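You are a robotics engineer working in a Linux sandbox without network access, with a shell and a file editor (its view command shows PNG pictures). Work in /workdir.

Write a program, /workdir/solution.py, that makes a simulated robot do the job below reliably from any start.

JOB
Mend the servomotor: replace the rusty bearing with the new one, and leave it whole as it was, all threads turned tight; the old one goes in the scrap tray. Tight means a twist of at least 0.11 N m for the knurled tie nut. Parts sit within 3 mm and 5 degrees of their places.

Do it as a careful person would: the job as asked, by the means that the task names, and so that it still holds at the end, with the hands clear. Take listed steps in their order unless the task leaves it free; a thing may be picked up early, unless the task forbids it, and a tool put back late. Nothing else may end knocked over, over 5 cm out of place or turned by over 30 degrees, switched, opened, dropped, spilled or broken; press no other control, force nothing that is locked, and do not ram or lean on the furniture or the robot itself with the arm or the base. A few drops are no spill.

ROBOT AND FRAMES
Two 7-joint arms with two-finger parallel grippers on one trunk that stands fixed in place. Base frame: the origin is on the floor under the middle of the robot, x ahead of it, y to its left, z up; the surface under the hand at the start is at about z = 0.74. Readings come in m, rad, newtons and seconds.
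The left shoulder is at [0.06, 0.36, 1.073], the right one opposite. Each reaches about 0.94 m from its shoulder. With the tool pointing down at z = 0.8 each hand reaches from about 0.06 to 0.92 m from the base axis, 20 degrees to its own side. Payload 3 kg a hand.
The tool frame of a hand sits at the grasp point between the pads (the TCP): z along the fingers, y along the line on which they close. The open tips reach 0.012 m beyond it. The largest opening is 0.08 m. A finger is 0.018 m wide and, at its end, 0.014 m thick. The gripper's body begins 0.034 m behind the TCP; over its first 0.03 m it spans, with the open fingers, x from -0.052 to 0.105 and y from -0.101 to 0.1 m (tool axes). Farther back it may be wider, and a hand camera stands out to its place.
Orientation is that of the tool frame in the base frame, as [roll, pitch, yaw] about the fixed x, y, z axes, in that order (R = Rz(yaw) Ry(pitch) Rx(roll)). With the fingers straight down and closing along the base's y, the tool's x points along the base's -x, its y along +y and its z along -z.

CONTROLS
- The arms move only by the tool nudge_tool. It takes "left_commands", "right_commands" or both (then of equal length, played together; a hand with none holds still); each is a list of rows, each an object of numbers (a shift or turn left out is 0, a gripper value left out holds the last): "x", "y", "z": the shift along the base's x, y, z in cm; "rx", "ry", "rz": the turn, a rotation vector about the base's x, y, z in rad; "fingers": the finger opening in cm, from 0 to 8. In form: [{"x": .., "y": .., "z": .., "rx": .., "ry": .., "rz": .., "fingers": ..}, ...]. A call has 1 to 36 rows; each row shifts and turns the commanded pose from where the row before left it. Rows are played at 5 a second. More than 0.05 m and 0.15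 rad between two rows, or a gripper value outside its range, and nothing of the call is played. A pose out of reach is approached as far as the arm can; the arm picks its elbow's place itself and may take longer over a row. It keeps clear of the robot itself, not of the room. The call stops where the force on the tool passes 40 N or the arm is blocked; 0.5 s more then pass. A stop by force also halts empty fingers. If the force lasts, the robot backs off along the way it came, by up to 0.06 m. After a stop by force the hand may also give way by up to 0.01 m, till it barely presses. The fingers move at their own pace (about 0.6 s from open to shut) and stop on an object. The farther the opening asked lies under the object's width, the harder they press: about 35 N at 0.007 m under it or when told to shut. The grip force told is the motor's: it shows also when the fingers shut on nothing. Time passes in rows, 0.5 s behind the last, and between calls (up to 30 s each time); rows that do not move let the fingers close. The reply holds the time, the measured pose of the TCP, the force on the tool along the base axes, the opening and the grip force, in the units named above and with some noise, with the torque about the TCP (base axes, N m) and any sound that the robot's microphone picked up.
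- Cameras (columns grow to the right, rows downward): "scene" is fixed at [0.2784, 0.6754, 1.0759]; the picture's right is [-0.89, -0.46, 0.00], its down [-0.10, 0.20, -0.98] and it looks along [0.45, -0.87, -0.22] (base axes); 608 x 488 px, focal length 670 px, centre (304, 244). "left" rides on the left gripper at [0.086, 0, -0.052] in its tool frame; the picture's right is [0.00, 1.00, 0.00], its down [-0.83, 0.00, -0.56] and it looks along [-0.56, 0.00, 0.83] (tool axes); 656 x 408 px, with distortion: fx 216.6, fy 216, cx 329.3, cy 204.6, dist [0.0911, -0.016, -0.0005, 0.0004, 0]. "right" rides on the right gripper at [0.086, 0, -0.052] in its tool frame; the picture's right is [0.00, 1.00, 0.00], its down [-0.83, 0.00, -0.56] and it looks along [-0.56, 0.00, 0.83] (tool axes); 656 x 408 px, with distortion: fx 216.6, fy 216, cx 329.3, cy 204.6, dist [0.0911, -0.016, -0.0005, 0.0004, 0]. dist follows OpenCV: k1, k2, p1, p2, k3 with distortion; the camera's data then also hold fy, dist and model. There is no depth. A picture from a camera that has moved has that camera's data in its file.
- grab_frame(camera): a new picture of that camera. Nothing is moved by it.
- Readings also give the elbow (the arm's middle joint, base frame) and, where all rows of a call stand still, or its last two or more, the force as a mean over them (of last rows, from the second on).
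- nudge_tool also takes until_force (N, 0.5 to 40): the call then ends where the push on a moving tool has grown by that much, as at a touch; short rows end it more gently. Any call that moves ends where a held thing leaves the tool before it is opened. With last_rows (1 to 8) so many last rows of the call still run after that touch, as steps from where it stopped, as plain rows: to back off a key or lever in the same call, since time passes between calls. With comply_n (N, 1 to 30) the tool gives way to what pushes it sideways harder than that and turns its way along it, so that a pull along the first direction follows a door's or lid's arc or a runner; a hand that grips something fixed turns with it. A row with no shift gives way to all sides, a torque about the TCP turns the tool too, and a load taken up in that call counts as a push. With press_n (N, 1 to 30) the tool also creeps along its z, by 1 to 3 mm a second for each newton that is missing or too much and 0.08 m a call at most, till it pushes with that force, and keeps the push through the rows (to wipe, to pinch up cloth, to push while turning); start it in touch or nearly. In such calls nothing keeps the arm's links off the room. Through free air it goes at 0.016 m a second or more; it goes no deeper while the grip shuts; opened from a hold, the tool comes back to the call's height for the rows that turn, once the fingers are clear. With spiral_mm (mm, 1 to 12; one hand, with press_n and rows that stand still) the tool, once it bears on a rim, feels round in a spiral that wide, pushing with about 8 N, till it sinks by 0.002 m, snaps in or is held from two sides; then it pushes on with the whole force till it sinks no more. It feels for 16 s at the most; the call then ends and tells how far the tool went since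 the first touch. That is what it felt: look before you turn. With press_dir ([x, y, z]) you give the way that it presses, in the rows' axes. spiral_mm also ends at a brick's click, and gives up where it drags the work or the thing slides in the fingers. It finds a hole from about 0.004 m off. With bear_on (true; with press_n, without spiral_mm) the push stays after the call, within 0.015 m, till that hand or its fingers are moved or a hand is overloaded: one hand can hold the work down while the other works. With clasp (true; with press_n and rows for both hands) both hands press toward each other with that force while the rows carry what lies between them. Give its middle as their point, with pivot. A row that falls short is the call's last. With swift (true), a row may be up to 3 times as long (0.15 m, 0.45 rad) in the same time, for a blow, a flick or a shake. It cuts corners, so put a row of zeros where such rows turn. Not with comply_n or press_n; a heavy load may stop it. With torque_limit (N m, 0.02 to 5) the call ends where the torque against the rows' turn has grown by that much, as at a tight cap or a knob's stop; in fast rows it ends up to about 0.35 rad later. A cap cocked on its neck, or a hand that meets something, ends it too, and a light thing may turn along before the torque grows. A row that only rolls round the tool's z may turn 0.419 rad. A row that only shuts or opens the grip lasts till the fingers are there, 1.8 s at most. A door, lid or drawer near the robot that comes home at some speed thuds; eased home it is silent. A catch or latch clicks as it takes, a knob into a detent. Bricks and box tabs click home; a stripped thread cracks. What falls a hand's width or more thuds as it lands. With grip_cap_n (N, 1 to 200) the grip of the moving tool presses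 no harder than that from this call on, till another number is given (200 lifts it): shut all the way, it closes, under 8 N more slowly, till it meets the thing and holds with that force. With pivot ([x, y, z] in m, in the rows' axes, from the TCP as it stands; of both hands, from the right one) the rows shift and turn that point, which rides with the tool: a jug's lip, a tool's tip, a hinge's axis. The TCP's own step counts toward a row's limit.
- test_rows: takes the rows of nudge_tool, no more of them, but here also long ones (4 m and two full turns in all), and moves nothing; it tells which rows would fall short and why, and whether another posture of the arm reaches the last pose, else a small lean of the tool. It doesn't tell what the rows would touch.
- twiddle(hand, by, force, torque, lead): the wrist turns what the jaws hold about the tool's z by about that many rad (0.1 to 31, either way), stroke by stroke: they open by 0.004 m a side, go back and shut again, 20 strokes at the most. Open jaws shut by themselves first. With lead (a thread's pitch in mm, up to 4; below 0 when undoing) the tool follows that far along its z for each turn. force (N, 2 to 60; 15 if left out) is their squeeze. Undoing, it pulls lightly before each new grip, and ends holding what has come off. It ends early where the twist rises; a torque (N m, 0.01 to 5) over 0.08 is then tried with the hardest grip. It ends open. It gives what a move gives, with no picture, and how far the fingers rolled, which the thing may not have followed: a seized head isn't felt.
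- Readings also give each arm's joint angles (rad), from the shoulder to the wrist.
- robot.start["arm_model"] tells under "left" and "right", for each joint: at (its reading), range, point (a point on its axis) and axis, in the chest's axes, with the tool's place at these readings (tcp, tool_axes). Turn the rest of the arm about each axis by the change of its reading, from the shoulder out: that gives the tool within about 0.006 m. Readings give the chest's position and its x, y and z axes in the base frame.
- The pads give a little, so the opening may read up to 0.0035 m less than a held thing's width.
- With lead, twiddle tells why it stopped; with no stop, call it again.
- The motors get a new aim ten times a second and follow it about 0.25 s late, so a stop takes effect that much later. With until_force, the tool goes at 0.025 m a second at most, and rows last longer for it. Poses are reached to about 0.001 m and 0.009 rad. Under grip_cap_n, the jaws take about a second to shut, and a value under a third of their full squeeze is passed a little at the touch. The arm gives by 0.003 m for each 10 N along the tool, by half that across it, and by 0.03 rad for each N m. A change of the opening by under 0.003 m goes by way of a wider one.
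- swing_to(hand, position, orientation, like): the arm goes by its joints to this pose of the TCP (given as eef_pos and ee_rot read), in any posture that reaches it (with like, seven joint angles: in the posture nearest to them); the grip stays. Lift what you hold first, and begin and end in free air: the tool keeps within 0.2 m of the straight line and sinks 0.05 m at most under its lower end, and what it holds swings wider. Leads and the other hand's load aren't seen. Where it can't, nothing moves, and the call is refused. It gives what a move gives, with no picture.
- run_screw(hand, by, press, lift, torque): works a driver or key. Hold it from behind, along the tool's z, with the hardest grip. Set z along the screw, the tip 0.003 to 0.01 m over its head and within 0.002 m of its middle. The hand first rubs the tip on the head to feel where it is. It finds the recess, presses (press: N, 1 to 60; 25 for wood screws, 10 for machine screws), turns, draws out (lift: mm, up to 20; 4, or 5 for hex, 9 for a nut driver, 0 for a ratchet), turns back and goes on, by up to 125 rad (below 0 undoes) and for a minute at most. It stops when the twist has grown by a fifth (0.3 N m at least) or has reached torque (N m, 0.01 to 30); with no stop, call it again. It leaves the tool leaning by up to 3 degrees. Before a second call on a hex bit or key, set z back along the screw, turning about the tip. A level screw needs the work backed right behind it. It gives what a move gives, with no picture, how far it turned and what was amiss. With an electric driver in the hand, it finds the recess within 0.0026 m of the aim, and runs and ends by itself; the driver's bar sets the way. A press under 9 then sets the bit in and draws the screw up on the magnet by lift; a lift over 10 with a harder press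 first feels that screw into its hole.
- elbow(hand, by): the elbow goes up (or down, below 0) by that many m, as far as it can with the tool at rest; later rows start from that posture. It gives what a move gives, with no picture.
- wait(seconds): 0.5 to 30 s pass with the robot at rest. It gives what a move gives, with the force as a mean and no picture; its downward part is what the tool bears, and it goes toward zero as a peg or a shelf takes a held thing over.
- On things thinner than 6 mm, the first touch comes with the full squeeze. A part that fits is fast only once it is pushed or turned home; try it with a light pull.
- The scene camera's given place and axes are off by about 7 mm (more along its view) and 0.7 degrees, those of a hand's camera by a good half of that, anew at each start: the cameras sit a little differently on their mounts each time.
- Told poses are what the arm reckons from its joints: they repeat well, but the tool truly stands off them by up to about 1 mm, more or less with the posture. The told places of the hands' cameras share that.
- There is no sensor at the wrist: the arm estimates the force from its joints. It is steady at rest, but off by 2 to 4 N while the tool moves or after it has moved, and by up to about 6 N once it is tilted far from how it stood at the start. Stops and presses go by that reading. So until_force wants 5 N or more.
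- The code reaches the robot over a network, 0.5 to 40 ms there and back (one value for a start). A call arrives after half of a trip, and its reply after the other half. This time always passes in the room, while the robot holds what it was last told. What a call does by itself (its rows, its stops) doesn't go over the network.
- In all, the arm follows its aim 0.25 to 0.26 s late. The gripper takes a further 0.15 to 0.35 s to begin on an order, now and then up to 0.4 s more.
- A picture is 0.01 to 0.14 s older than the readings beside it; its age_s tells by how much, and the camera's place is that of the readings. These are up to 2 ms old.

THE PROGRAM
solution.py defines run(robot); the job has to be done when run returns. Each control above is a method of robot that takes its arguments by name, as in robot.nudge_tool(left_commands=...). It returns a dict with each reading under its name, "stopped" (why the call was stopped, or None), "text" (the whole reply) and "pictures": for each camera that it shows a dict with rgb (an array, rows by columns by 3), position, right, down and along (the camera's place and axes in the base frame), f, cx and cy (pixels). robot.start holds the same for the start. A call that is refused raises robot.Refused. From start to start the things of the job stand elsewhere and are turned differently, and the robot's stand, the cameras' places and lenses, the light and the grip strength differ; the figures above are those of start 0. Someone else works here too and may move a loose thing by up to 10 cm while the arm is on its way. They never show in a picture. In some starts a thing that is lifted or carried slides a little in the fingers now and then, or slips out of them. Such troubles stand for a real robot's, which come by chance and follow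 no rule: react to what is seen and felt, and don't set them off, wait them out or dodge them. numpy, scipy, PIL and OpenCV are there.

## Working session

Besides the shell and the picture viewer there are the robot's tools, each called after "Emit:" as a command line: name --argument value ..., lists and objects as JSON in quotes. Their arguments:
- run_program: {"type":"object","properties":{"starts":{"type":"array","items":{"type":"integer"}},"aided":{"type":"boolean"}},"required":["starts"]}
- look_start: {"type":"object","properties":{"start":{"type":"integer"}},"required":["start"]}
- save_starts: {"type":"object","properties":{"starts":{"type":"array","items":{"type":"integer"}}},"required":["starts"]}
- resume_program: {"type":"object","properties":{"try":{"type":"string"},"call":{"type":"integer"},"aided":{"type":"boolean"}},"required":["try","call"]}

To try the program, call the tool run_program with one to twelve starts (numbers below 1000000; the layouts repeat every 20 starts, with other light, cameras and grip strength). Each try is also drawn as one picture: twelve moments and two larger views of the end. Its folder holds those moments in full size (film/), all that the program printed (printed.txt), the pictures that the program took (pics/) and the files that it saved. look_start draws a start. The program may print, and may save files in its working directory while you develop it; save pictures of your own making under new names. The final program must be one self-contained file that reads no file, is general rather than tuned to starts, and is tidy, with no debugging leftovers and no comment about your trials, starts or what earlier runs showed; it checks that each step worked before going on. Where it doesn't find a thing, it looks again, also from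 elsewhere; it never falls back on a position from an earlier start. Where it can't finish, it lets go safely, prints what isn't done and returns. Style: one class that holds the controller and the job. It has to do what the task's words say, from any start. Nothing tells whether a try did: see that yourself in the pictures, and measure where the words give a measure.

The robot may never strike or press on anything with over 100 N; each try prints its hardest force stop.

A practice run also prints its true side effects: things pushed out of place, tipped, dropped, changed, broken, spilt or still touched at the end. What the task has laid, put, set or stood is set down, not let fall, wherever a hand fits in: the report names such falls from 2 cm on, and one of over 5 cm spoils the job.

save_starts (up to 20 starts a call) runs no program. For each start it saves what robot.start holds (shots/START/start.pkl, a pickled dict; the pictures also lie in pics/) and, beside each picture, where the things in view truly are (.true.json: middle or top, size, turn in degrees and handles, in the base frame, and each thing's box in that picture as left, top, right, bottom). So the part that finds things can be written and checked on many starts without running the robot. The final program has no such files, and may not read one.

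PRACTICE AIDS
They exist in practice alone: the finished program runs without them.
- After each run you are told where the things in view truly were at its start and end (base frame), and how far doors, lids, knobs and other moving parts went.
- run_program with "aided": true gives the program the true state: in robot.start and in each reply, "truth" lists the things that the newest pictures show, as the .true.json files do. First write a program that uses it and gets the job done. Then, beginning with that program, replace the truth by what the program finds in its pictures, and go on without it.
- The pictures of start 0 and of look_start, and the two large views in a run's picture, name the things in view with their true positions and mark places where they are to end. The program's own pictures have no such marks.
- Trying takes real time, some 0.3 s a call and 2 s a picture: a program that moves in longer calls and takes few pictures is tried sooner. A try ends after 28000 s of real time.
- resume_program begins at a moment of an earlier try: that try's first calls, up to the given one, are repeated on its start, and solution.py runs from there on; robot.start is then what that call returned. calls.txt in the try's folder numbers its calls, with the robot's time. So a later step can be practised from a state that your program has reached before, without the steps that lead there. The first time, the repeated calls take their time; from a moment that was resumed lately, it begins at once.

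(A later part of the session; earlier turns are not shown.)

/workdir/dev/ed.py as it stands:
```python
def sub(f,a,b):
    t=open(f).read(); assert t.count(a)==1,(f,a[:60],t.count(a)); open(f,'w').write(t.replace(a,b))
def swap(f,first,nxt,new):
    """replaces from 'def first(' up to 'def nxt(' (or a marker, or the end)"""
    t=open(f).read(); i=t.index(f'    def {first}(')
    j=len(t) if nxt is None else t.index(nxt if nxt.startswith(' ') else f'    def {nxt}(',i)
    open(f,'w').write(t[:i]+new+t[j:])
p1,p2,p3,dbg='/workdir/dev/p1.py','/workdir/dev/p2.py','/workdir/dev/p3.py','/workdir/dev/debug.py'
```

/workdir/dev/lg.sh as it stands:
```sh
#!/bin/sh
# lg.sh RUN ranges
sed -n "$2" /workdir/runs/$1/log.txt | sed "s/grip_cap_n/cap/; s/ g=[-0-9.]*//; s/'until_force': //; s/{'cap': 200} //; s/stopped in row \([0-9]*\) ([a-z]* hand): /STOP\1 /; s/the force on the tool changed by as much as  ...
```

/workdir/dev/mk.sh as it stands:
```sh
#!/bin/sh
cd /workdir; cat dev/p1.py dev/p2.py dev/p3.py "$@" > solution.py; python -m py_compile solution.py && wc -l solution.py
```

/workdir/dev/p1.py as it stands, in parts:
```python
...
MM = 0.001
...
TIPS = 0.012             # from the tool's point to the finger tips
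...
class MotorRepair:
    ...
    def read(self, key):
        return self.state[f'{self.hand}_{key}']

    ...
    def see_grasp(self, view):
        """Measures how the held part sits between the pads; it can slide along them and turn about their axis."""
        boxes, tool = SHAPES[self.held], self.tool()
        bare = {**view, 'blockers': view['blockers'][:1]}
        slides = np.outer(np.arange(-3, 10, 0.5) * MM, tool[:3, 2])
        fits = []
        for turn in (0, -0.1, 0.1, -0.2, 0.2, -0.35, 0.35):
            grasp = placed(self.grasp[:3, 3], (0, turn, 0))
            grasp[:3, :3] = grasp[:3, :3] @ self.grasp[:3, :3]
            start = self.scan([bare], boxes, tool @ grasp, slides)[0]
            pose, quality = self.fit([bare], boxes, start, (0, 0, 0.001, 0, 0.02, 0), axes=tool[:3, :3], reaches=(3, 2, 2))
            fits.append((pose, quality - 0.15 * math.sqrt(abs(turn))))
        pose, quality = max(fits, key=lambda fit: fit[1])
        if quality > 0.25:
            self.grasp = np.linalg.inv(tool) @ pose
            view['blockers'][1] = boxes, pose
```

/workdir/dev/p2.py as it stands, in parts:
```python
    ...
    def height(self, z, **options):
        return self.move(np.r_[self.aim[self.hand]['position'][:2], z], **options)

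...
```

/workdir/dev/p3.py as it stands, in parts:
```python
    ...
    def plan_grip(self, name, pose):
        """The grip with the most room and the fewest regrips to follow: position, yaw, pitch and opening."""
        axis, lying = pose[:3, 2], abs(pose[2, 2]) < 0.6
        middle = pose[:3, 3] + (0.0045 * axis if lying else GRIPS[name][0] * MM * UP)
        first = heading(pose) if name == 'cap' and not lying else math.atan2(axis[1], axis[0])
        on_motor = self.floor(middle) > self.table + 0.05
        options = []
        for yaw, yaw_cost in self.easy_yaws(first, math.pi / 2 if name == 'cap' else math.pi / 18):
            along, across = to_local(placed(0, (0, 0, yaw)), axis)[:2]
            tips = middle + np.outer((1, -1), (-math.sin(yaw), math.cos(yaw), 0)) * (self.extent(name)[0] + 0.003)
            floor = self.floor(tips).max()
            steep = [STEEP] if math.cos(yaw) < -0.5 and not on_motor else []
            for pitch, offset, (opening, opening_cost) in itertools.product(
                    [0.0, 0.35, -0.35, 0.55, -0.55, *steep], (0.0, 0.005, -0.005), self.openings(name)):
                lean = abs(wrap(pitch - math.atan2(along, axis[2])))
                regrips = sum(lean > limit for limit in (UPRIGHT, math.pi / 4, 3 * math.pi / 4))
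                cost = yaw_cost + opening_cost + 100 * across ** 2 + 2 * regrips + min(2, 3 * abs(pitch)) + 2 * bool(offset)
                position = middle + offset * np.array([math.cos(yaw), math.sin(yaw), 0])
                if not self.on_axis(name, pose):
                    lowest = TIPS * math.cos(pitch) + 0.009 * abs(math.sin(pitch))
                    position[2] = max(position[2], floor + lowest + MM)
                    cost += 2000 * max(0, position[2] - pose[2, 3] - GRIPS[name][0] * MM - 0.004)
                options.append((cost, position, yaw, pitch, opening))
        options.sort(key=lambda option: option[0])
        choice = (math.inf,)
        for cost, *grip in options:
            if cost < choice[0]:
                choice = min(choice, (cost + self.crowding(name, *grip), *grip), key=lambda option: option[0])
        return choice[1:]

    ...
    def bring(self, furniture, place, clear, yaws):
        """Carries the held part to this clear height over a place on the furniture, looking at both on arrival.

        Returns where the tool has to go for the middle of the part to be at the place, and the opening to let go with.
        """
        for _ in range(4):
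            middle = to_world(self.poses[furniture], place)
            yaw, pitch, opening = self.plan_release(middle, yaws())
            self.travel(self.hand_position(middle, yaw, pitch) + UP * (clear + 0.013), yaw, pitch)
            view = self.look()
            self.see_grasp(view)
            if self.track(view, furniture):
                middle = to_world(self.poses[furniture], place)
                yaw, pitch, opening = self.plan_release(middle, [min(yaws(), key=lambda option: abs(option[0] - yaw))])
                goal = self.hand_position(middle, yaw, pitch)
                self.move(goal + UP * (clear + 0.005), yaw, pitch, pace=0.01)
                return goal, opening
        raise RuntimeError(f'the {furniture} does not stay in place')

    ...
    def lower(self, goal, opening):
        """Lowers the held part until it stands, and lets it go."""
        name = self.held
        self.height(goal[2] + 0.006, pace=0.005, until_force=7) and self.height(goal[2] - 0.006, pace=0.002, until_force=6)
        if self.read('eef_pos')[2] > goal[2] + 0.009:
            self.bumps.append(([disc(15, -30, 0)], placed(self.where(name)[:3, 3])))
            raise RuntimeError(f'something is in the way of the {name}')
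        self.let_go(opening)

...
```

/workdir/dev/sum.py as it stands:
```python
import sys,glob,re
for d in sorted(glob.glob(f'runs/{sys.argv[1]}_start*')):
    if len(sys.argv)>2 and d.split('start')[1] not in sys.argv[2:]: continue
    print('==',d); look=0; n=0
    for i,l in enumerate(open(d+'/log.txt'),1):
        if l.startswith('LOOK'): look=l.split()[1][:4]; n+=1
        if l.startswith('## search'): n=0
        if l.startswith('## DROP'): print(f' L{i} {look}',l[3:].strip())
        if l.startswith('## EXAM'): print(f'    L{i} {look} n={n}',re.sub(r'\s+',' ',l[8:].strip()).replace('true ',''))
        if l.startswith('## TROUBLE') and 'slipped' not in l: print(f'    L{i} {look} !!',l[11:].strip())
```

```bash
cd /workdir; dev/lg.sh 023_start9 '558,640p' 175 | grep -v "hover t\|sightings t\|SPOT\|withdraw t"
```

```text
## EXAM cap q=0.89 [581.3 127. 751.6] h=-93 t=180 err=[ 0.3 -1. 0.6] yaw=87.0 tilt=180
## FOUND cap [581.3 127. 751.6] h=-93 t=180 err=[ 0.3 -1. 0.6] yaw=87.0 tilt=180
 PLAN cap [581.3 127. 757.6] [-93. 0.] 0.071 crowd 0.0
pick t=597.6 p=[581.4 126.2 862.8] e=[ 0.1 -0.8 0.1] yaw=-93 pitch=0 F=[0.9, 0.7, -0.4] w=0.0709 q7=-0.862 
pick {10} t=602.5 p=[581.6 127.1 757.1] e=[ 0.3 0.1 -0.5] yaw=-93 pitch=0 F=[-1.3, -0.1, 1.1] w=0.0709 q7=-0.747 
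pick t=604.1 p=[581.6 127. 757.1] e=[ 0.3 -0. -0.5] yaw=-93 pitch=0 F=[-0.8, 0.2, 1.1] w=0.0578 q7=-0.747 
pick {15} t=605.5 p=[581.5 126.6 769.2] e=[ 0.2 -0.4 -0.4] yaw=-93 pitch=0 F=[-1.2, 0.1, 0.6] w=0.0578 q7=-0.759 
pick t=607.2 p=[581.5 126. 845.7] e=[ 0.2 -1. -0.4] yaw=-93 pitch=0 F=[-1.8, -1.1, 0.3] w=0.0578 q7=-0.836 
lay_on_mat t=610.4 p=[420.4 99.3 825. ] e=[ 0.4 -0.7 -0.4] yaw=0 pitch=-0 F=[-1.0, -0.7, -0.9] w=0.0578 q7=0.852 
lay_on_mat t=611.5 p=[420.2 99.1 799.9] e=[ 0.2 -0.9 -0.3] yaw=-0 pitch=-0 F=[-1.2, -0.9, -0.3] w=0.0578 q7=0.923 
LOOK v052_lay_on_mat
 GRASP cap [-0. -0. 5.] slid=-0.4 lean=-180 err=[ 0.2 -0.9 0.9] yaw=-179.0 tilt=179
lower {7} t=613.8 p=[420.9 99.5 760.8] e=[ 0.8 -0. 0.1] yaw=0 pitch=-0 F=[-0.1, 1.4, -0.3] w=0.0578 q7=1.009 
lower {6} t=615.2 p=[420.9 99.2 757.2] e=[ 0.8 -0.3 8.5] yaw=0 pitch=-0 F=[-0.9, 0.3, 0.4] w=0.0578 q7=1.016 STOP4 the force on the tool changed by as much as was asked; the c
let_go t=616.3 p=[420.9 99.2 757.2] e=[ 0.8 -0.3 0. ] yaw=0 pitch=-0 F=[-1.0, -0.1, 0.1] w=0.0717 q7=1.016 
let_go t=617.6 p=[420.5 99.4 792.2] e=[ 0.4 -0.1 0. ] yaw=0 pitch=-0 F=[-1.3, 0.2, 0.7] w=0.0717 q7=0.937 
## search cap
 PLAN cap [420.9 99.2 758.2] [0. 0.] 0.071 crowd 0.0
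LOOK v053_hover
 MATCH examine cap q=0.76 [421.2 99.3 752.2] h=-0 t=180 err=[ 0.2 -0.7 1.2] yaw=-179.0 tilt=180
 MATCH examine cap q=0.55 [420.9 97.3 749.7] h=-180 t=180 err=[-0.1 -2.7 -1.3] yaw=-179.0 tilt=180
 PLAN cap [421.2 99.3 758.2] [-0. 0.] 0.071 crowd 0.0
LOOK v054_hover
 MATCH examine cap q=0.79 [421.1 99.1 751.8] h=-0 t=180 err=[ 0.1 -0.9 0.8] yaw=-179.0 tilt=180
 MATCH examine cap q=0.79 [421.1 99.1 751.8] h=180 t=180 err=[ 0.1 -0.9 0.8] yaw=-179.0 tilt=180
 MATCH examine cap q=0.79 [421.1 99.1 751.8] h=180 t=180 err=[ 0.1 -0.9 0.8] yaw=-179.0 tilt=180
## EXAM cap q=0.79 [421.1 99.1 751.8] h=-0 t=180 err=[ 0.1 -0.9 0.8] yaw=-179.0 tilt=180
## FOUND cap [421.1 99.1 751.8] h=-0 t=180 err=[ 0.1 -0.9 0.8] yaw=-179.0 tilt=180
 PLAN cap [421.1 99.1 757.8] [-0. 0.] 0.071 crowd 0.0
pick t=635.5 p=[421.5 98.9 793.1] e=[ 0.4 -0.2 -0. ] yaw=-0 pitch=-0 F=[-0.5, -1.4, 1.7] w=0.0717 q7=0.923 
pick {10} t=637.6 p=[422. 99.1 757.7] e=[ 0.9 0. -0.1] yaw=-0 pitch=-0 F=[-1.0, -2.4, 0.7] w=0.0717 q7=1.021 
pick t=639.2 p=[421.7 99.1 757.5] e=[ 0.6 0. -0.3] yaw=-0 pitch=-0 F=[-0.8, -1.7, 0.6] w=0.0576 q7=1.021 
pick {15} t=641.3 p=[421.6 99.1 769.7] e=[ 0.5 0. -0.1] yaw=-0 pitch=0 F=[0.1, -0.4, -0.3] w=0.0572 q7=0.993 
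pick t=642.6 p=[421.8 99. 826. ] e=[ 0.7 -0.1 -0.3] yaw=-0 pitch=0 F=[-0.9, -0.8, -1.9] w=0.0572 q7=0.845 
lay_on_mat t=643.8 p=[421.4 99.9 800.1] e=[ 0.8 -0.1 -0.3] yaw=-0 pitch=-0 F=[-0.8, 2.1, 0.2] w=0.0572 q7=0.918 
LOOK v055_lay_on_mat
 GRASP cap [0.6 0. 5.7] slid=0.0 lean=180 err=[-0.2 -0.1 13.4] yaw=180.0 tilt=180
lower {7} t=646.1 p=[421.4 99.6 769.2] e=[ 0.4 -0.3 7.8] yaw=-0 pitch=-0 F=[-0.6, -0.6, -0.9] w=0.0572 q7=0.99 STOP8 the force on the tool changed by as much as was asked; the
## TROUBLE something is in the way of the cap
make_safe t=647.2 p=[420.9 99.7 826.1] e=[-0.1 -0.2 0.3] yaw=-0 pitch=-0 F=[0.2, -2.2, -0.7] w=0.0572 q7=0.841 
lay_on_mat t=649.2 p=[ 420.3 -150.6 826.6] e=[-0.3 -0.6 0.2] yaw=0 pitch=0 F=[-2.7, 1.1, -1.9] w=0.0572 q7=1.232 
lay_on_mat t=650.4 p=[ 420.5 -150.4 800.8] e=[-0.1 -0.4 0.4] yaw=0 pitch=0 F=[-2.0, -1.0, -0.7] w=0.0572 q7=1.246 
LOOK v056_lay_on_mat
 GRASP cap [0.6 0. 5.7] slid=0.0 lean=180 err=[-0.1 -0.4 13.1] yaw=-180.0 tilt=180
lower {7} t=652.7 p=[ 420.4 -150.4 769.6] e=[-0.1 -0.2 8.2] yaw=0 pitch=0 F=[-2.0, -0.5, 1.7] w=0.0572 q7=1.262 STOP8 the force on the tool changed by as much as was asked; th
make_safe t=653.8 p=[ 420.6 -149.9 825.6] e=[ 0.1 0.3 -0.7] yaw=0 pitch=0 F=[-0.8, -1.1, -1.0] w=0.0572 q7=1.222 
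lay_on_mat t=655.4 p=[420.5 -0.3 853.1] e=[-0.1 -0.3 -0.1] yaw=0 pitch=0 F=[-1.5, -2.9, -0.8] w=0.0572 q7=0.99 
lay_on_mat t=656.7 p=[420.6 0.2 800.2] e=[ 0. 0.2 -0.2] yaw=0 pitch=0 F=[-0.8, 1.2, 1.2] w=0.0572 q7=1.077 
LOOK v057_lay_on_mat
 GRASP cap [0.6 0. 5.7] slid=0.0 lean=180 err=[ 0. -0.8 13.5] yaw=-180.0 tilt=180
lower {7} t=659.1 p=[420.6 -0.4 769.3] e=[ 0. -0.5 7.9] yaw=0 pitch=0 F=[1.0, -0.2, 1.3] w=0.0572 q7=1.138 STOP8 the force on the tool changed by as much as was asked; the com
make_safe t=660.6 p=[420.5 0.4 852.9] e=[-0.1 0.3 -0.3] yaw=0 pitch=0 F=[-1.3, 1.0, -2.8] w=0.0572 q7=0.995 
lay_on_mat t=662.0 p=[420.1 -75.6 849.9] e=[-0.4 -0.3 0.4] yaw=-30 pitch=0 F=[-0.6, 0.6, -2.2] w=0.0572 q7=0.646 
lay_on_mat t=663.3 p=[420.5 -75.6 800.5] e=[ 0. -0.3 0.1] yaw=-30 pitch=0 F=[-0.2, 0.7, 0.2] w=0.0572 q7=0.696 
LOOK v058_lay_on_mat
 GRASP cap [0.6 0. 5.7] slid=0.0 lean=180 err=[-0. -1.3 12.8] yaw=150.0 tilt=180
lower {7} t=665.7 p=[420. -75.8 769.4] e=[-0.5 -0.4 8. ] yaw=-30 pitch=0 F=[-0.2, -1.5, 1.3] w=0.0572 q7=0.742 STOP8 the force on the tool changed by as much as was asked; the
## STEP make_safe
make_safe t=667.2 p=[420.4 -74.6 848.8] e=[-0.1 0.8 -0.7] yaw=-30 pitch=0 F=[-2.8, -1.2, -0.6] w=0.0572 q7=0.644 
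lay_on_mat t=669.2 p=[480.3 149.9 822.4] e=[-0.3 -0.1 -0.3] yaw=-0 pitch=-0 F=[0.7, -2.2, -0.1] w=0.0572 q7=0.677 
lay_on_mat t=670.3 p=[480.6 150.1 800.2] e=[ 0. 0.1 -0.2] yaw=-0 pitch=-0 F=[-1.9, 0.2, -0.5] w=0.0572 q7=0.724 
LOOK v059_lay_on_mat
 GRASP cap [0.6 0. 5.7] slid=0.0 lean=180 err=[ 0. -0.9 12.5] yaw=-180.0 tilt=180
lower {7} t=672.6 p=[480.5 150. 769. ] e=[-0.1 -0. 7.6] yaw=-0 pitch=-0 F=[-0.8, -1.1, 1.1] w=0.0572 q7=0.803 STOP8 the force on the tool changed by as much as was asked; the 
## TROUBLE something is in the way of the cap
make_safe t=673.8 p=[480.3 150.6 823. ] e=[-0.3 0.6 0.3] yaw=-0 pitch=-0 F=[-1.5, -1.3, -1.0] w=0.0572 q7=0.693 
lay_on_mat t=676.4 p=[ 480.7 -199.9 823.7] e=[ 0.1 0.1 -0. ] yaw=0 pitch=-0 F=[-1.1, -1.6, -0.1] w=0.0572 q7=1.155 
lay_on_mat t=677.5 p=[ 480.2 -200.2 800. ] e=[-0.4 -0.2 -0.4] yaw=0 pitch=-0 F=[-1.0, 1.3, -1.9] w=0.0572 q7=1.159 
LOOK v060_lay_on_mat
 GRASP cap [ 0.6 -0. 14.6] slid=9.0 lean=-175 err=[ 0.7 -0.3 3.4] yaw=-180.0 tilt=180
lower {7} t=679.4 p=[ 480.4 -200.2 769.9] e=[ 0. -0.1 -0.4] yaw=0 pitch=-0 F=[0.7, -0.1, 0.1] w=0.0572 q7=1.166 
lower {6} t=680.8 p=[ 480.9 -200.4 769. ] e=[ 0.5 -0.3 10.7] yaw=0 pitch=-0 F=[1.1, -0.4, 0.3] w=0.0572 q7=1.164 STOP4 the force on the tool changed by as much as was asked; t
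```

```bash
cd /workdir; grep -h "GRASP" runs/0[12]*/log.txt | awk '{for(i=1;i<=NF;i++) if($i ~ /^slid=/){split($i,a,"="); if (a[2]>2.5 || a[2]<-2.5) print}}' | cut -c1-140 | sed 's/  */ /g' | head -50; cat > /tmp/e.py <<'E'
exec(open('/workdir/dev/ed.py').read())
sub(p3,"+ min(2, 3 * abs(pitch)) + 2 * bool(offset)","+ abs(pitch) ** 0.25 + 2 * bool(offset)")
sub(p1,"np.arange(-3, 10, 0.5) * MM, tool","np.arange(-3, TIPS / MM + 4, 0.5) * MM, tool")
sub(p3,"""        self.height(goal[2] + 0.006, pace=0.005, until_force=7) and self.height(goal[2] - 0.006, pace=0.002, until_force=6)
        if self.read('eef_pos')[2] > goal[2] + 0.009:
""","""        if self.height(goal[2] + 0.006, pace=0.005, until_force=7):
            self.height(goal[2] - 0.006, pace=0.002, until_force=6)
        if self.read('eef_pos')[2] > goal[2] + 0.009 and not self.bumps:
""")
E
python /tmp/e.py
```

```text
 GRASP first nut [1.4 0. 4.2] slid=-2.6 lean=0 err=[-1.6 0.5 1.4] true yaw=174.0 tilt=0
 GRASP first nut [-5.8 0. 1.2] slid=-3.2 lean=-34 err=[-3. 0.1 -3.4] true yaw=160.0 tilt=161
 GRASP first nut [-5.5 -0. 2.1] slid=-2.7 lean=-34 err=[-2.6 0.5 -3.8] true yaw=85.0 tilt=164
 GRASP first nut [-5.6 0. 1.8] slid=-2.6 lean=-34 err=[-1.9 0.5 -3.9] true yaw=96.0 tilt=163
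 GRASP first nut [ 0.5 0. 10.1] slid=3.4 lean=0 err=[-1.2 0. 1.5] true yaw=-160.0 tilt=2
 GRASP cap [-0.1 -0. 1.6] slid=-3.7 lean=15 err=[ 0.1 1.4 -0.6] true yaw=-105.0 tilt=8
 GRASP pulley [0.1 0. 9.7] slid=4.2 lean=-1 err=[ 0.5 0.2 -0.3] true yaw=-48.0 tilt=1
 GRASP spacer [0.5 0. 6.5] slid=-3.5 lean=2 err=[-0.1 -0.8 -0.4] true yaw=166.0 tilt=172
 GRASP spacer [ 4.2 -0. 8.1] slid=-3.3 lean=-19 err=[-1.8 0.1 0.5] true yaw=-63.0 tilt=3
 GRASP cap [ 0.6 -0. 14.6] slid=9.0 lean=-175 err=[ 0.7 -0.3 3.4] true yaw=-180.0 tilt=180
```

```bash
cd /workdir; sed -i 's/(clear + 0.013)/(clear + 0.016)/' dev/p3.py; sed -i 's/^SEED = .*/SEED = 3/' dev/drops.py; dev/mk.sh dev/debug.py dev/drops.py
```

```text
1389 solution.py
```

Emit:
run_program --starts '[1,4,9,14,3,8,11,16]' --aided true

```text
start 1: the program ran to its end; ended at 1076 s after 667 calls; force stops 0; side effects: none; picture: runs/024_start1/film.png
truly, at the start (base frame, m): motor service stand middle [0.57, -0.133, 0.785], turned -135.0 degrees; new bearing middle [0.53, 0.121, 0.758], turned -97.0 degrees; motor front cap middle [0.57, -0.133, 0.813], turned -135.0 degrees; knurled tie nut middle [0.603, -0.134, 0.831], turned -135.0 degrees; knurled tie nut middle [0.537, -0.133, 0.831], turned -135.0 degrees; belt pulley middle [0.57, -0.133, 0.837], turned -135.0 degrees; scrap tray top [0.63, -0.347, 0.744], turned -88.0 degrees; motor parts board middle [0.598, 0.183, 0.75], turned -97.0 degrees; scrap tray middle [0.63, -0.347, 0.752], turned -88.0 degrees; blue shop towel middle [0.568, 0.432, 0.756], its own corners [[0.589, 0.42, 0.741], [0.626, 0.485, 0.756], [0.621, 0.475, 0.763], [0.495, 0.346, 0.741]], 27% lying open
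truly, at the end (base frame, m): motor service stand middle [0.57, -0.134, 0.785], turned -135.0 degrees; motor rotor middle [0.57, -0.134, 0.801], turned -136.0 degrees; motor front cap middle [0.57, -0.135, 0.813], turned -135.0 degrees; knurled tie nut middle [0.603, -0.134, 0.831], turned 7.0 degrees; knurled tie nut middle [0.537, -0.134, 0.831], turned -126.0 degrees; belt pulley middle [0.57, -0.134, 0.837], turned -139.0 degrees; rusty bearing middle [0.63, -0.346, 0.747], turned -134.0 degrees; scrap tray top [0.63, -0.346, 0.744], turned -88.0 degrees; blue shop towel middle [0.568, 0.432, 0.756], its own corners [[0.589, 0.42, 0.741], [0.626, 0.485, 0.756], [0.621, 0.475, 0.763], [0.495, 0.346, 0.741]], 27% lying open; scrap tray middle [0.63, -0.346, 0.752], turned -88.0 degrees; motor parts board middle [0.598, 0.183, 0.75], turned -97.0 degrees; yellow duster middle [0.838, 0.443, 0.754], its own corners [[0.74, 0.375, 0.754], [0.746, 0.445, 0.745], [0.947, 0.479, 0.741], [0.85, 0.378, 0.742]], 34% lying open
The servomotor is mended.
t 1076.5 looks 79 drops 6

start 4: the program ran to its end; ended at 1160 s after 703 calls; force stops 1, the hardest at 40 N; side effects: none; picture: runs/024_start4/film.png
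truly, at the start (base frame, m): motor service stand middle [0.608, -0.118, 0.785], turned -133.0 degrees; new bearing middle [0.646, 0.073, 0.758], turned -86.0 degrees; motor front cap middle [0.608, -0.118, 0.813], turned -133.0 degrees; knurled tie nut middle [0.642, -0.117, 0.831], turned -133.0 degrees; knurled tie nut middle [0.575, -0.119, 0.831], turned -133.0 degrees; belt pulley middle [0.608, -0.118, 0.837], turned -133.0 degrees; scrap tray top [0.685, -0.308, 0.744], turned -75.0 degrees; scrap tray middle [0.685, -0.308, 0.752], turned -75.0 degrees; motor parts board middle [0.701, 0.147, 0.75], turned -86.0 degrees; blue shop towel middle [0.669, 0.432, 0.756], its own corners [[0.689, 0.419, 0.741], [0.726, 0.484, 0.756], [0.721, 0.475, 0.763], [0.595, 0.346, 0.741]], 27% lying open
truly, at the end (base frame, m): motor service stand middle [0.607, -0.117, 0.785], turned -133.0 degrees; motor rotor middle [0.607, -0.116, 0.801], turned -134.0 degrees; motor front cap middle [0.607, -0.116, 0.813], turned 47.0 degrees; knurled tie nut middle [0.64, -0.116, 0.831], turned 122.0 degrees; knurled tie nut middle [0.574, -0.118, 0.831], turned 57.0 degrees; belt pulley middle [0.607, -0.116, 0.837], turned 140.0 degrees; rusty bearing middle [0.685, -0.307, 0.747], turned -131.0 degrees; scrap tray top [0.685, -0.308, 0.744], turned -75.0 degrees; blue shop towel middle [0.669, 0.432, 0.756], its own corners [[0.689, 0.419, 0.741], [0.726, 0.484, 0.756], [0.721, 0.475, 0.763], [0.595, 0.346, 0.741]], 27% lying open; scrap tray middle [0.685, -0.308, 0.752], turned -75.0 degrees; motor parts board middle [0.701, 0.147, 0.75], turned -86.0 degrees
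The servomotor is mended.
t 1160.3 looks 81 drops 6

start 9: the program ran to its end; ended at 1260 s after 748 calls; force stops 1, the hardest at 40 N; side effects: none; picture: runs/024_start9/film.png
truly, at the start (base frame, m): motor service stand middle [0.56, -0.025, 0.785], turned -86.0 degrees; new bearing middle [0.525, 0.247, 0.758], turned -111.0 degrees; motor front cap middle [0.56, -0.025, 0.813], turned -86.0 degrees; knurled tie nut middle [0.582, 0.0, 0.831], turned -86.0 degrees; knurled tie nut middle [0.538, -0.05, 0.831], turned -86.0 degrees; belt pulley middle [0.56, -0.025, 0.837], turned -86.0 degrees; scrap tray top [0.595, -0.229, 0.744], turned -117.0 degrees; scrap tray middle [0.595, -0.229, 0.752], turned -117.0 degrees; motor parts board middle [0.606, 0.292, 0.75], turned -111.0 degrees; servomotor leaflet middle [0.892, -0.003, 0.873], turned -92.0 degrees
truly, at the end (base frame, m): motor service stand middle [0.56, -0.025, 0.785], turned -86.0 degrees; motor rotor middle [0.56, -0.025, 0.801], turned -86.0 degrees; motor front cap middle [0.561, -0.025, 0.813], turned -86.0 degrees; knurled tie nut middle [0.582, 0.0, 0.831], turned -143.0 degrees; knurled tie nut middle [0.539, -0.05, 0.831], turned -162.0 degrees; belt pulley middle [0.56, -0.025, 0.837], turned -144.0 degrees; rusty bearing middle [0.593, -0.231, 0.747], turned -65.0 degrees; scrap tray top [0.595, -0.227, 0.744], turned -116.0 degrees; blue shop towel middle [0.569, 0.532, 0.756], its own corners [[0.589, 0.519, 0.741], [0.626, 0.584, 0.756], [0.621, 0.575, 0.763], [0.495, 0.446, 0.741]], 27% lying open; motor parts board middle [0.606, 0.292, 0.75], turned -111.0 degrees; scrap tray middle [0.595, -0.227, 0.752], turned -116.0 degrees
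The servomotor is mended.
t 1259.9 looks 91 drops 6

start 14: the program ran to its end; ended at 1714 s after 1012 calls; force stops 0; side effects: none; picture: runs/024_start14/film.png
truly, at the start (base frame, m): motor service stand middle [0.578, 0.083, 0.785], turned -113.0 degrees; new bearing middle [0.62, 0.239, 0.758], turned -79.0 degrees; motor front cap middle [0.578, 0.083, 0.813], turned -113.0 degrees; knurled tie nut middle [0.609, 0.095, 0.831], turned -113.0 degrees; knurled tie nut middle [0.547, 0.07, 0.831], turned -113.0 degrees; belt pulley middle [0.578, 0.083, 0.837], turned -113.0 degrees; scrap tray top [0.665, -0.211, 0.744], turned -69.0 degrees; scrap tray middle [0.665, -0.211, 0.752], turned -69.0 degrees; motor parts board middle [0.666, 0.319, 0.75], turned -79.0 degrees
truly, at the end (base frame, m): motor service stand middle [0.578, 0.083, 0.785], turned -113.0 degrees; motor front cap middle [0.579, 0.083, 0.813], turned -113.0 degrees; belt pulley middle [0.643, 0.279, 0.758], turned -92.0 degrees; rusty bearing middle [0.664, -0.208, 0.747], turned -46.0 degrees; scrap tray top [0.665, -0.211, 0.744], turned -69.0 degrees; motor parts board middle [0.666, 0.319, 0.75], turned -79.0 degrees; blue shop towel middle [0.619, 0.582, 0.756], its own corners [[0.639, 0.569, 0.741], [0.676, 0.634, 0.756], [0.671, 0.625, 0.763], [0.545, 0.496, 0.741]], 27% lying open; scrap tray middle [0.665, -0.211, 0.752], turned -69.0 degrees
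the fingers do not close on the second nut at 753 s
the fingers do not close on the second nut at 840 s
the fingers do not close on the second nut at 1163 s
the fingers do not close on the second nut at 1457 s
the second nut is nowhere to be seen at 1707 s
Not done: screw on the second nut; put on the pulley
t 1713.5 looks 166 drops 4

start 3: the program ran to its end; ended at 1287 s after 735 calls; force stops 0; side effects: none; picture: runs/024_start3/film.png
truly, at the start (base frame, m): motor service stand middle [0.528, -0.06, 0.785], turned -71.0 degrees; new bearing middle [0.548, 0.21, 0.758], turned -100.0 degrees; motor front cap middle [0.528, -0.06, 0.813], turned -71.0 degrees; knurled tie nut middle [0.543, -0.03, 0.831], turned -71.0 degrees; knurled tie nut middle [0.514, -0.09, 0.831], turned -71.0 degrees; belt pulley middle [0.528, -0.06, 0.837], turned -71.0 degrees; scrap tray top [0.596, -0.253, 0.744], turned -127.0 degrees; motor parts board middle [0.62, 0.268, 0.75], turned -100.0 degrees; scrap tray middle [0.596, -0.253, 0.752], turned -127.0 degrees; servomotor leaflet middle [0.884, 0.036, 0.873], turned -87.0 degrees
truly, at the end (base frame, m): motor service stand middle [0.528, -0.06, 0.785], turned -71.0 degrees; motor rotor middle [0.528, -0.06, 0.801], turned -56.0 degrees; new bearing middle [0.42, 0.101, 0.743], turned 125.0 degrees; preload spacer middle [0.53, -0.05, 0.808], turned -167.0 degrees; motor front cap middle [0.665, 0.215, 0.76], turned -100.0 degrees; knurled tie nut middle [0.656, 0.297, 0.758], turned -126.0 degrees; knurled tie nut middle [0.6, 0.307, 0.758], turned -122.0 degrees; belt pulley middle [0.545, 0.122, 0.749], turned 119.0 degrees; rusty bearing middle [0.596, -0.253, 0.747], turned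 -107.0 degrees; scrap tray top [0.596, -0.253, 0.744], turned -127.0 degrees; scrap tray middle [0.596, -0.253, 0.752], turned -127.0 degrees; motor parts board middle [0.62, 0.268, 0.75], turned -100.0 degrees
the fingers do not close on the spacer at 443 s
the fingers do not close on the spacer at 542 s
the fingers met something beside the rusty bearing at 853 s
the new bearing does not slide on at 1028 s
the new bearing does not slide on at 1108 s
the new bearing does not slide on at 1183 s
the new bearing does not slide on at 1255 s
Not done: put on the new bearing; put on the spacer; put on the cap; screw on the first nut; screw on the second nut; put on the pulley
t 1287.5 looks 117 drops 4

start 8: the program ran to its end; ended at 982 s after 593 calls; force stops 0; side effects: none; picture: runs/024_start8/film.png
truly, at the start (base frame, m): motor service stand middle [0.672, -0.086, 0.785], turned -105.0 degrees; new bearing middle [0.606, 0.132, 0.758], turned -78.0 degrees; motor front cap middle [0.672, -0.086, 0.813], turned -105.0 degrees; knurled tie nut middle [0.701, -0.069, 0.831], turned -105.0 degrees; knurled tie nut middle [0.643, -0.103, 0.831], turned -105.0 degrees; belt pulley middle [0.672, -0.086, 0.837], turned -105.0 degrees; scrap tray top [0.667, -0.307, 0.744], turned -96.0 degrees; motor parts board middle [0.65, 0.213, 0.75], turned -78.0 degrees; blue shop towel middle [0.618, 0.482, 0.756], its own corners [[0.639, 0.47, 0.741], [0.676, 0.535, 0.756], [0.671, 0.525, 0.763], [0.545, 0.396, 0.741]], 27% lying open; scrap tray middle [0.667, -0.307, 0.752], turned -96.0 degrees; servomotor leaflet middle [0.926, -0.007, 0.873], turned -94.0 degrees; yellow duster middle [0.888, 0.493, 0.754], its own corners [[0.79,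 0.425, 0.754], [0.796, 0.495, 0.745], [0.997, 0.529, 0.741], [0.9, 0.428, 0.742]], 34% lying open
truly, at the end (base frame, m): motor service stand middle [0.672, -0.086, 0.785], turned -105.0 degrees; motor rotor middle [0.672, -0.086, 0.801], turned -105.0 degrees; motor front cap middle [0.673, -0.086, 0.813], turned -105.0 degrees; knurled tie nut middle [0.701, -0.069, 0.831], turned 164.0 degrees; knurled tie nut middle [0.643, -0.103, 0.831], turned -179.0 degrees; belt pulley middle [0.672, -0.086, 0.837], turned -74.0 degrees; rusty bearing middle [0.668, -0.309, 0.747], turned -103.0 degrees; scrap tray top [0.667, -0.307, 0.744], turned -96.0 degrees; blue shop towel middle [0.618, 0.482, 0.756], its own corners [[0.639, 0.47, 0.741], [0.676, 0.535, 0.756], [0.671, 0.525, 0.763], [0.545, 0.396, 0.741]], 27% lying open; scrap tray middle [0.667, -0.307, 0.752], turned -96.0 degrees; motor parts board middle [0.65, 0.213, 0.75], turned -78.0 degrees
The servomotor is mended.
t 982.2 looks 68 drops 6

start 11: the program ran to its end; ended at 1432 s after 776 calls; force stops 0; side effects: none; picture: runs/024_start11/film.png
truly, at the start (base frame, m): motor service stand middle [0.617, -0.104, 0.785], turned -88.0 degrees; new bearing middle [0.539, 0.196, 0.758], turned -104.0 degrees; motor front cap middle [0.617, -0.104, 0.813], turned -88.0 degrees; knurled tie nut middle [0.64, -0.079, 0.831], turned -88.0 degrees; knurled tie nut middle [0.595, -0.128, 0.831], turned -88.0 degrees; belt pulley middle [0.617, -0.104, 0.837], turned -88.0 degrees; scrap tray top [0.636, -0.314, 0.744], turned -113.0 degrees; scrap tray middle [0.636, -0.314, 0.752], turned -113.0 degrees; motor parts board middle [0.615, 0.25, 0.75], turned -104.0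 degrees; servomotor leaflet middle [0.882, -0.029, 0.873], turned -89.0 degrees
truly, at the end (base frame, m): motor service stand middle [0.617, -0.103, 0.785], turned -88.0 degrees; motor rotor middle [0.617, -0.104, 0.801], turned -88.0 degrees; motor front cap middle [0.618, -0.103, 0.813], turned -178.0 degrees; knurled tie nut middle [0.64, -0.079, 0.831], turned 0.0 degrees; knurled tie nut middle [0.595, -0.128, 0.831], turned -166.0 degrees; belt pulley middle [0.617, -0.104, 0.837], turned -84.0 degrees; rusty bearing middle [0.636, -0.315, 0.747], turned -92.0 degrees; scrap tray top [0.636, -0.313, 0.744], turned -113.0 degrees; scrap tray middle [0.636, -0.313, 0.752], turned -113.0 degrees; motor parts board middle [0.615, 0.25, 0.75], turned -104.0 degrees
The servomotor is mended.
t 1432.3 looks 98 drops 3

start 16: the program ran to its end; ended at 1011 s after 596 calls; force stops 0; side effects: none; picture: runs/024_start16/film.png
truly, at the start (base frame, m): motor service stand middle [0.617, -0.052, 0.785], turned -94.0 degrees; new bearing middle [0.522, 0.118, 0.758], turned -97.0 degrees; motor front cap middle [0.617, -0.052, 0.813], turned -94.0 degrees; knurled tie nut middle [0.642, -0.03, 0.831], turned -94.0 degrees; knurled tie nut middle [0.592, -0.074, 0.831], turned -94.0 degrees; belt pulley middle [0.617, -0.052, 0.837], turned -94.0 degrees; scrap tray top [0.671, -0.227, 0.744], turned -172.0 degrees; motor parts board middle [0.591, 0.18, 0.75], turned -97.0 degrees; scrap tray middle [0.671, -0.227, 0.752], turned -172.0 degrees; blue shop towel middle [0.569, 0.432, 0.756], its own corners [[0.589, 0.419, 0.741], [0.626, 0.484, 0.756], [0.621, 0.475, 0.763], [0.495, 0.346, 0.741]], 27% lying open; servomotor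 leaflet middle [0.859, -0.068, 0.873], turned -91.0 degrees
truly, at the end (base frame, m): motor service stand middle [0.617, -0.052, 0.785], turned -94.0 degrees; motor rotor middle [0.616, -0.052, 0.801], turned -94.0 degrees; motor front cap middle [0.616, -0.052, 0.813], turned -94.0 degrees; knurled tie nut middle [0.642, -0.031, 0.831], turned -176.0 degrees; knurled tie nut middle [0.592, -0.074, 0.831], turned -94.0 degrees; belt pulley middle [0.616, -0.052, 0.837], turned -80.0 degrees; rusty bearing middle [0.67, -0.226, 0.747], turned -44.0 degrees; scrap tray top [0.67, -0.227, 0.744], turned -172.0 degrees; blue shop towel middle [0.569, 0.432, 0.756], its own corners [[0.589, 0.419, 0.741], [0.626, 0.484, 0.756], [0.621, 0.475, 0.763], [0.495, 0.346, 0.741]], 27% lying open; motor parts board middle [0.591, 0.18, 0.75], turned -97.0 degrees; scrap tray middle [0.67, -0.227, 0.752], turned -172.0 degrees; yellow duster middle [0.838, 0.443, 0.754], its own corners [[0.74, 0.375, 0.754], [0.747, 0.445, 0.745], [0.947, 0.479, 0.741], [0.85, 0.378, 0.742]], 34% lying open
The servomotor is mended.
t 1011.1 looks 67 drops 4
```

```bash
cd /workdir; python dev/sum.py 024 14 3 11 | cut -c1-135 | awk '!/EXAM/' | head -90; grep -n -B2 "40 N\|passed" runs/024_start[49]/log.txt | cut -c1-260 | head -12
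```

```text
== runs/024_start11
 L335 v034 DROP spacer 8
    L372 v037 n=3 spacer q=0.75 [593.1 2.4 747.3] h=-197 t=90 err=[ 0.1 0.4 -0.7] yaw=-17.0 tilt=90
    L412 v040 n=2 spacer q=0.71 [421.6 -9.3 748.2] h=-261 t=89 err=[-0.4 0.7 0.2] yaw=99.0 tilt=90
    L453 v043 n=2 spacer q=0.78 [414.1 0.9 742.7] h=0 t=0 err=[ 0.1 -0.1 -0.3] yaw=1.0 tilt=0
 L487 v046 DROP cap 7
    L518 v049 n=3 cap q=0.94 [630. 35.7 751.6] h=-92 t=180 err=[0. 0.7 0.6] yaw=87.0 tilt=180
    L558 v052 n=2 cap q=0.56 [423.1 -0.5 768.8] h=-262 t=90 err=[ 1.1 0.5 -0.2] yaw=97.0 tilt=90
    L592 v056 n=6 cap q=0.47 [433.4 -12.2 767.3] h=-262 t=106 err=[ 11.4 -11.2 -1.7] yaw=97.0 tilt=90
    L623 v059 n=9 cap q=0.47 [632.2 -95.4 838.5] h=-89 t=149 err=[210.2 -94.4 69.5] yaw=98.0 tilt=90
    L738 v073 n=23 cap q=0.65 [423.2 -0.5 768.8] h=-262 t=90 err=[ 1.2 0.5 -0.2] yaw=98.0 tilt=90
    L778 v076 n=2 cap q=0.73 [419.8 -0.8 750. ] h=-179 t=0 err=[-0.2 0.2 -1. ] yaw=-90.0 tilt=0
 L894 v082 DROP second nut 0
    L928 v085 n=3 second nut q=0.72 [ 705.6 -227.1 748. ] h=-132 t=91 err=[-0.4 -0.1 0. ] yaw=47.0 tilt=90
    L975 v089 n=2 second nut q=0.71 [421.3 -1.1 747.8] h=-270 t=89 err=[ 0.3 -0.1 -0.2] yaw=90.0 tilt=90
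    L1019 v092 n=2 second nut q=0.81 [419.4 -0.9 749.1] h=-0 t=1 err=[0.4 0.1 0.1] yaw=1.0 tilt=0
== runs/024_start14
 L200 v019 DROP second nut 3
    L233 v022 n=3 second nut q=0.68 [607.8 156.7 749.1] h=65 t=93 err=[ 0.8 -0.3 1.1] yaw=67.0 tilt=90
 L248 v023 DROP cap 2
    L296 v026 n=3 cap q=0.77 [578.5 82.7 812.9] h=67 t=0 err=[ 0.5 -0.3 -0.1] yaw=-113.0 tilt=0
 L362 v033 DROP rusty bearing 6
    L395 v036 n=3 rusty bearing q=0.84 [ 639.9 -128.4 744.1] h=0 t=1 err=[ 0.9 -1.4 1.1] yaw=-111.0 tilt=0
 L432 v039 DROP new bearing 2
    L475 v043 n=4 new bearing q=0.63 [621.3 238.8 759.3] h=0 t=1 err=[ 1.3 -0.2 1.3] yaw=-79.0 tilt=0
    L649 v055 !! the fingers do not close on the second nut
    L674 v057 n=2 second nut q=0.59 [609.6 155.3 747.5] h=68 t=92 err=[ 1.6 -0.7 -0.5] yaw=67.0 tilt=90
    L711 v061 n=6 second nut q=0.61 [609.1 155.2 748.3] h=69 t=94 err=[ 1.1 -0.8 0.3] yaw=67.0 tilt=90
    L733 v062 !! the fingers do not close on the second nut
    L761 v064 n=2 second nut q=0.59 [609.6 157.1 748.8] h=67 t=92 err=[0.6 0.1 0.8] yaw=67.0 tilt=90
    L798 v068 n=6 second nut q=0.55 [609.8 156.8 748.3] h=72 t=90 err=[ 0.8 -0.2 0.3] yaw=67.0 tilt=90
    L836 v072 n=10 second nut q=0.53 [610.6 156.8 749.7] h=69 t=99 err=[ 1.6 -0.2 1.7] yaw=67.0 tilt=90
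    L873 v076 n=14 second nut q=0.55 [609.6 157. 749.6] h=71 t=90 err=[ 0.6 -0. 1.6] yaw=67.0 tilt=90
    L917 v081 n=19 second nut q=0.49 [803.9 539.4 752.5] h=39 t=106 err=[194.9 382.4 4.5] yaw=67.0 tilt=90
    L990 v089 n=27 second nut q=0.56 [609.6 156.7 749.6] h=69 t=90 err=[ 0.6 -0.3 1.6] yaw=67.0 tilt=90
    L1027 v093 n=31 second nut q=0.53 [609.6 156.2 749.9] h=61 t=93 err=[ 0.6 -0.8 1.9] yaw=67.0 tilt=90
    L1065 v096 !! the fingers do not close on the second nut
    L1090 v098 n=2 second nut q=0.49 [612.1 154.9 748.5] h=56 t=94 err=[ 1.1 -1.1 0.5] yaw=59.0 tilt=90
    L1127 v102 n=6 second nut q=0.47 [612.1 154.9 748.3] h=59 t=93 err=[ 1.1 -1.1 0.3] yaw=59.0 tilt=90
    L1165 v106 n=10 second nut q=0.48 [612.3 154.7 748.2] h=58 t=95 err=[ 1.3 -1.3 0.2] yaw=59.0 tilt=90
    L1202 v110 n=14 second nut q=0.51 [611.8 155.5 749. ] h=57 t=91 err=[ 0.8 -0.5 1. ] yaw=59.0 tilt=90
    L1245 v115 n=19 second nut q=0.44 [798.5 571.5 748.4] h=-137 t=85 err=[187.5 415.5 0.4] yaw=59.0 tilt=90
    L1320 v123 n=27 second nut q=0.48 [612.7 154.9 748. ] h=58 t=94 err=[ 1.7 -1.1 0. ] yaw=59.0 tilt=90
    L1358 v127 n=31 second nut q=0.51 [612.3 155.2 748.4] h=56 t=95 err=[ 1.3 -0.8 0.4] yaw=59.0 tilt=90
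    L1396 v130 !! the fingers do not close on the second nut
    L1421 v132 n=2 second nut q=0.37 [613.6 155.4 749.2] h=65 t=92 err=[ 0.6 -0.6 1.2] yaw=-114.0 tilt=90
    L1458 v136 n=6 second nut q=0.35 [614.3 155.2 748.3] h=68 t=93 err=[ 1.3 -0.8 0.3] yaw=-114.0 tilt=90
    L1495 v140 n=10 second nut q=0.33 [615.4 155.6 748.9] h=75 t=96 err=[ 2.4 -0.4 0.9] yaw=-114.0 tilt=90
    L1524 v143 n=13 second nut q=0.43 [797.6 568. 749.2] h=-189 t=91 err=[184.6 412. 1.2] yaw=-114.0 tilt=90
    L1555 v146 n=16 second nut q=0.39 [614.4 155. 748.1] h=67 t=95 err=[ 1.4 -1. 0.1] yaw=-114.0 tilt=90
    L1599 v151 n=21 second nut q=0.48 [800.1 544.9 751.4] h=37 t=101 err=[187.1 388.9 3.4] yaw=-114.0 tilt=90
    L1674 v159 n=29 second nut q=0.36 [613.8 155.4 749.1] h=64 t=93 err=[ 0.8 -0.6 1.1] yaw=-114.0 tilt=90
    L1711 v163 n=33 second nut q=0.39 [614.5 154.9 747.9] h=67 t=95 err=[ 1.5 -1.1 -0.1] yaw=-114.0 tilt=90
    L1727 v165 !! the second nut is nowhere to be seen
== runs/024_start3
 L63 v013 DROP pulley 4
    L94 v016 n=3 pulley q=0.78 [546. 122.1 749.6] h=-180 t=179 err=[1. 0.1 0.6] yaw=119.0 tilt=180
 L247 v023 DROP cap 3
    L295 v026 n=3 cap q=0.74 [528.7 -60.6 812.8] h=109 t=0 err=[ 0.7 -0.6 -0.2] yaw=-70.0 tilt=0
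 L333 v030 DROP spacer 1
    L374 v033 n=3 spacer q=0.66 [528.3 -46.9 807.8] h=-178 t=79 err=[ 0.3 -1.9 -0.2] yaw=-174.0 tilt=90
    L394 v034 !! the fingers do not close on the spacer
    L461 v041 n=7 spacer q=0.56 [528.7 -46.8 808.6] h=-179 t=78 err=[ 0.7 -1.8 0.6] yaw=-174.0 tilt=90
    L493 v044 n=10 spacer q=0.27 [547. -99. 774.6] h=6 t=58 err=[ 19. -54. -33.4] yaw=-174.0 tilt=90
    L523 v046 n=12 spacer q=0.67 [528.3 -45.2 809. ] h=-174 t=87 err=[ 0.3 -0.2 1. ] yaw=-174.0 tilt=90
    L541 v047 !! the fingers do not close on the spacer
    L589 v051 n=4 spacer q=0.39 [528.5 -45.1 808.6] h=4 t=91 err=[ 0.5 -0.1 0.6] yaw=-174.0 tilt=90
    L640 v056 n=9 spacer q=0.25 [537.5 -76.3 809.3] h=-148 t=67 err=[ 9.5 -31.3 1.3] yaw=-174.0 tilt=90
    L665 v058 n=11 spacer q=0.48 [528.3 -44.4 809.1] h=8 t=83 err=[0.3 0.6 1.1] yaw=-174.0 tilt=90
    L712 v063 n=16 spacer q=0.59 [ 815.5 -171.4 752.3] h=3 t=47
    L761 v068 n=21 spacer q=0.48 [802. 238.3 748.7] h=-179 t=89
    L824 v074 n=27 spacer q=0.31 [528.4 -44.9 809. ] h=6 t=90 err=[0.4 0.1 1. ] yaw=-174.0 tilt=90
    L851 v076 n=29 spacer q=0.49 [509.3 -54.2 809.3] h=87 t=90 err=[-18.7 -9.2 1.3] yaw=-174.0 tilt=90
    L890 v079 n=32 spacer q=0.48 [528.2 -44.2 809.4] h=9 t=80 err=[0.2 0.8 1.4] yaw=-174.0 tilt=90
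    L922 v082 n=35 spacer q=0.37 [510. -19.2 772.2] h=19 t=92 err=[-18. 25.8 -35.8] yaw=-174.0 tilt=90
    L962 v086 n=39 spacer q=0.31 [507.7 -17. 770.8] h=-161 t=63 err=[-20.3 28. -37.2] yaw=-174.0 tilt=90
    L979 v087 !! the fingers met something beside the rusty bearing
    L1031 v091 n=3 rusty bearing q=0.79 [ 547.5 -176.1 743.8] h=-0 t=3 err=[-0.5 -0.1 0.8] yaw=-150.0 tilt=180
 L1067 v094 DROP new bearing 0
    L1101 v097 n=3 new bearing q=0.79 [545.1 150.1 744. ] h=0 t=0 err=[1.1 0.1 1. ] yaw=-95.0 tilt=0
    L1123 v098 !! the new bearing does not slide on
    L1155 v101 n=2 new bearing q=0.71 [421.3 99.8 744.2] h=90 t=1 err=[ 0.3 -0.2 1.2] yaw=1.0 tilt=0
    L1181 v103 !! the new bearing does not slide on
    L1213 v106 n=2 new bearing q=0.74 [420.7 100.2 744. ] h=-179 t=1 err=[0.7 0.2 1. ] yaw=59.0 tilt=0
    L1239 v108 !! the new bearing does not slide on
    L1271 v111 n=2 new bearing q=0.75 [419.3 100.5 743.9] h=180 t=1 err=[ 0.3 -0.5 0.9] yaw=95.0 tilt=0
    L1297 v113 !! the new bearing does not slide on
    L1330 v116 n=2 new bearing q=0.75 [420. 100.4 744.1] h=-180 t=1 err=[ 0. -0.6 1.1] yaw=125.0 tilt=0
runs/024_start4/log.txt-422-lower {'until_force': 7} t=489.6 p=[ 685.7 -307.7  759.4] e=[ 0.1  0.3 -0.1] yaw=15 pitch=-0 F=[1.0, 0.7, 0.2] w=0.021 g=27.3 q7=0.222  
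runs/024_start4/log.txt-423-lower {'until_force': 6} t=491.1 p=[ 685.7 -307.5  755.9] e=[0.1 0.5 8.4] yaw=15 pitch=-0 F=[1.4, 0.9, 0.4] w=0.021 g=27.4 q7=0.223 stopped in row 5 (right hand): the force on the tool changed by as much as was asked; the commanded 
runs/024_start4/log.txt:424:let_go {'grip_cap_n': 200} t=492.1 p=[ 685.9 -307.5  756.4] e=[0.3 0.5 0.5] yaw=15 pitch=0 F=[1.1, 0.3, -0.7] w=0.0266 g=0.0 q7=0.215 stopped in row 1 (right hand): the force on the tool passed its limit at 40 N (the readings are fr
--
runs/024_start9/log.txt-901-LOOK v074_lay_on_mat
runs/024_start9/log.txt-902-   GRASP second nut [-6.1  0.   3.1] slid=-1.0 lean=-127 err=[ 1.2 -0.2  0.4] true yaw=104.0 tilt=95
runs/024_start9/log.txt:903:lower {'until_force': 7} t=960.0 p=[426.6 101.7 755. ] e=[-0.5  0.3  1.8] yaw=-171 pitch=-33 F=[-1.3, -0.1, 1.8] w=0.0155 g=45.3 q7=-2.576 stopped in row 9 (left hand): the force on the tool passed its limit at 40 N (the readings ar
```

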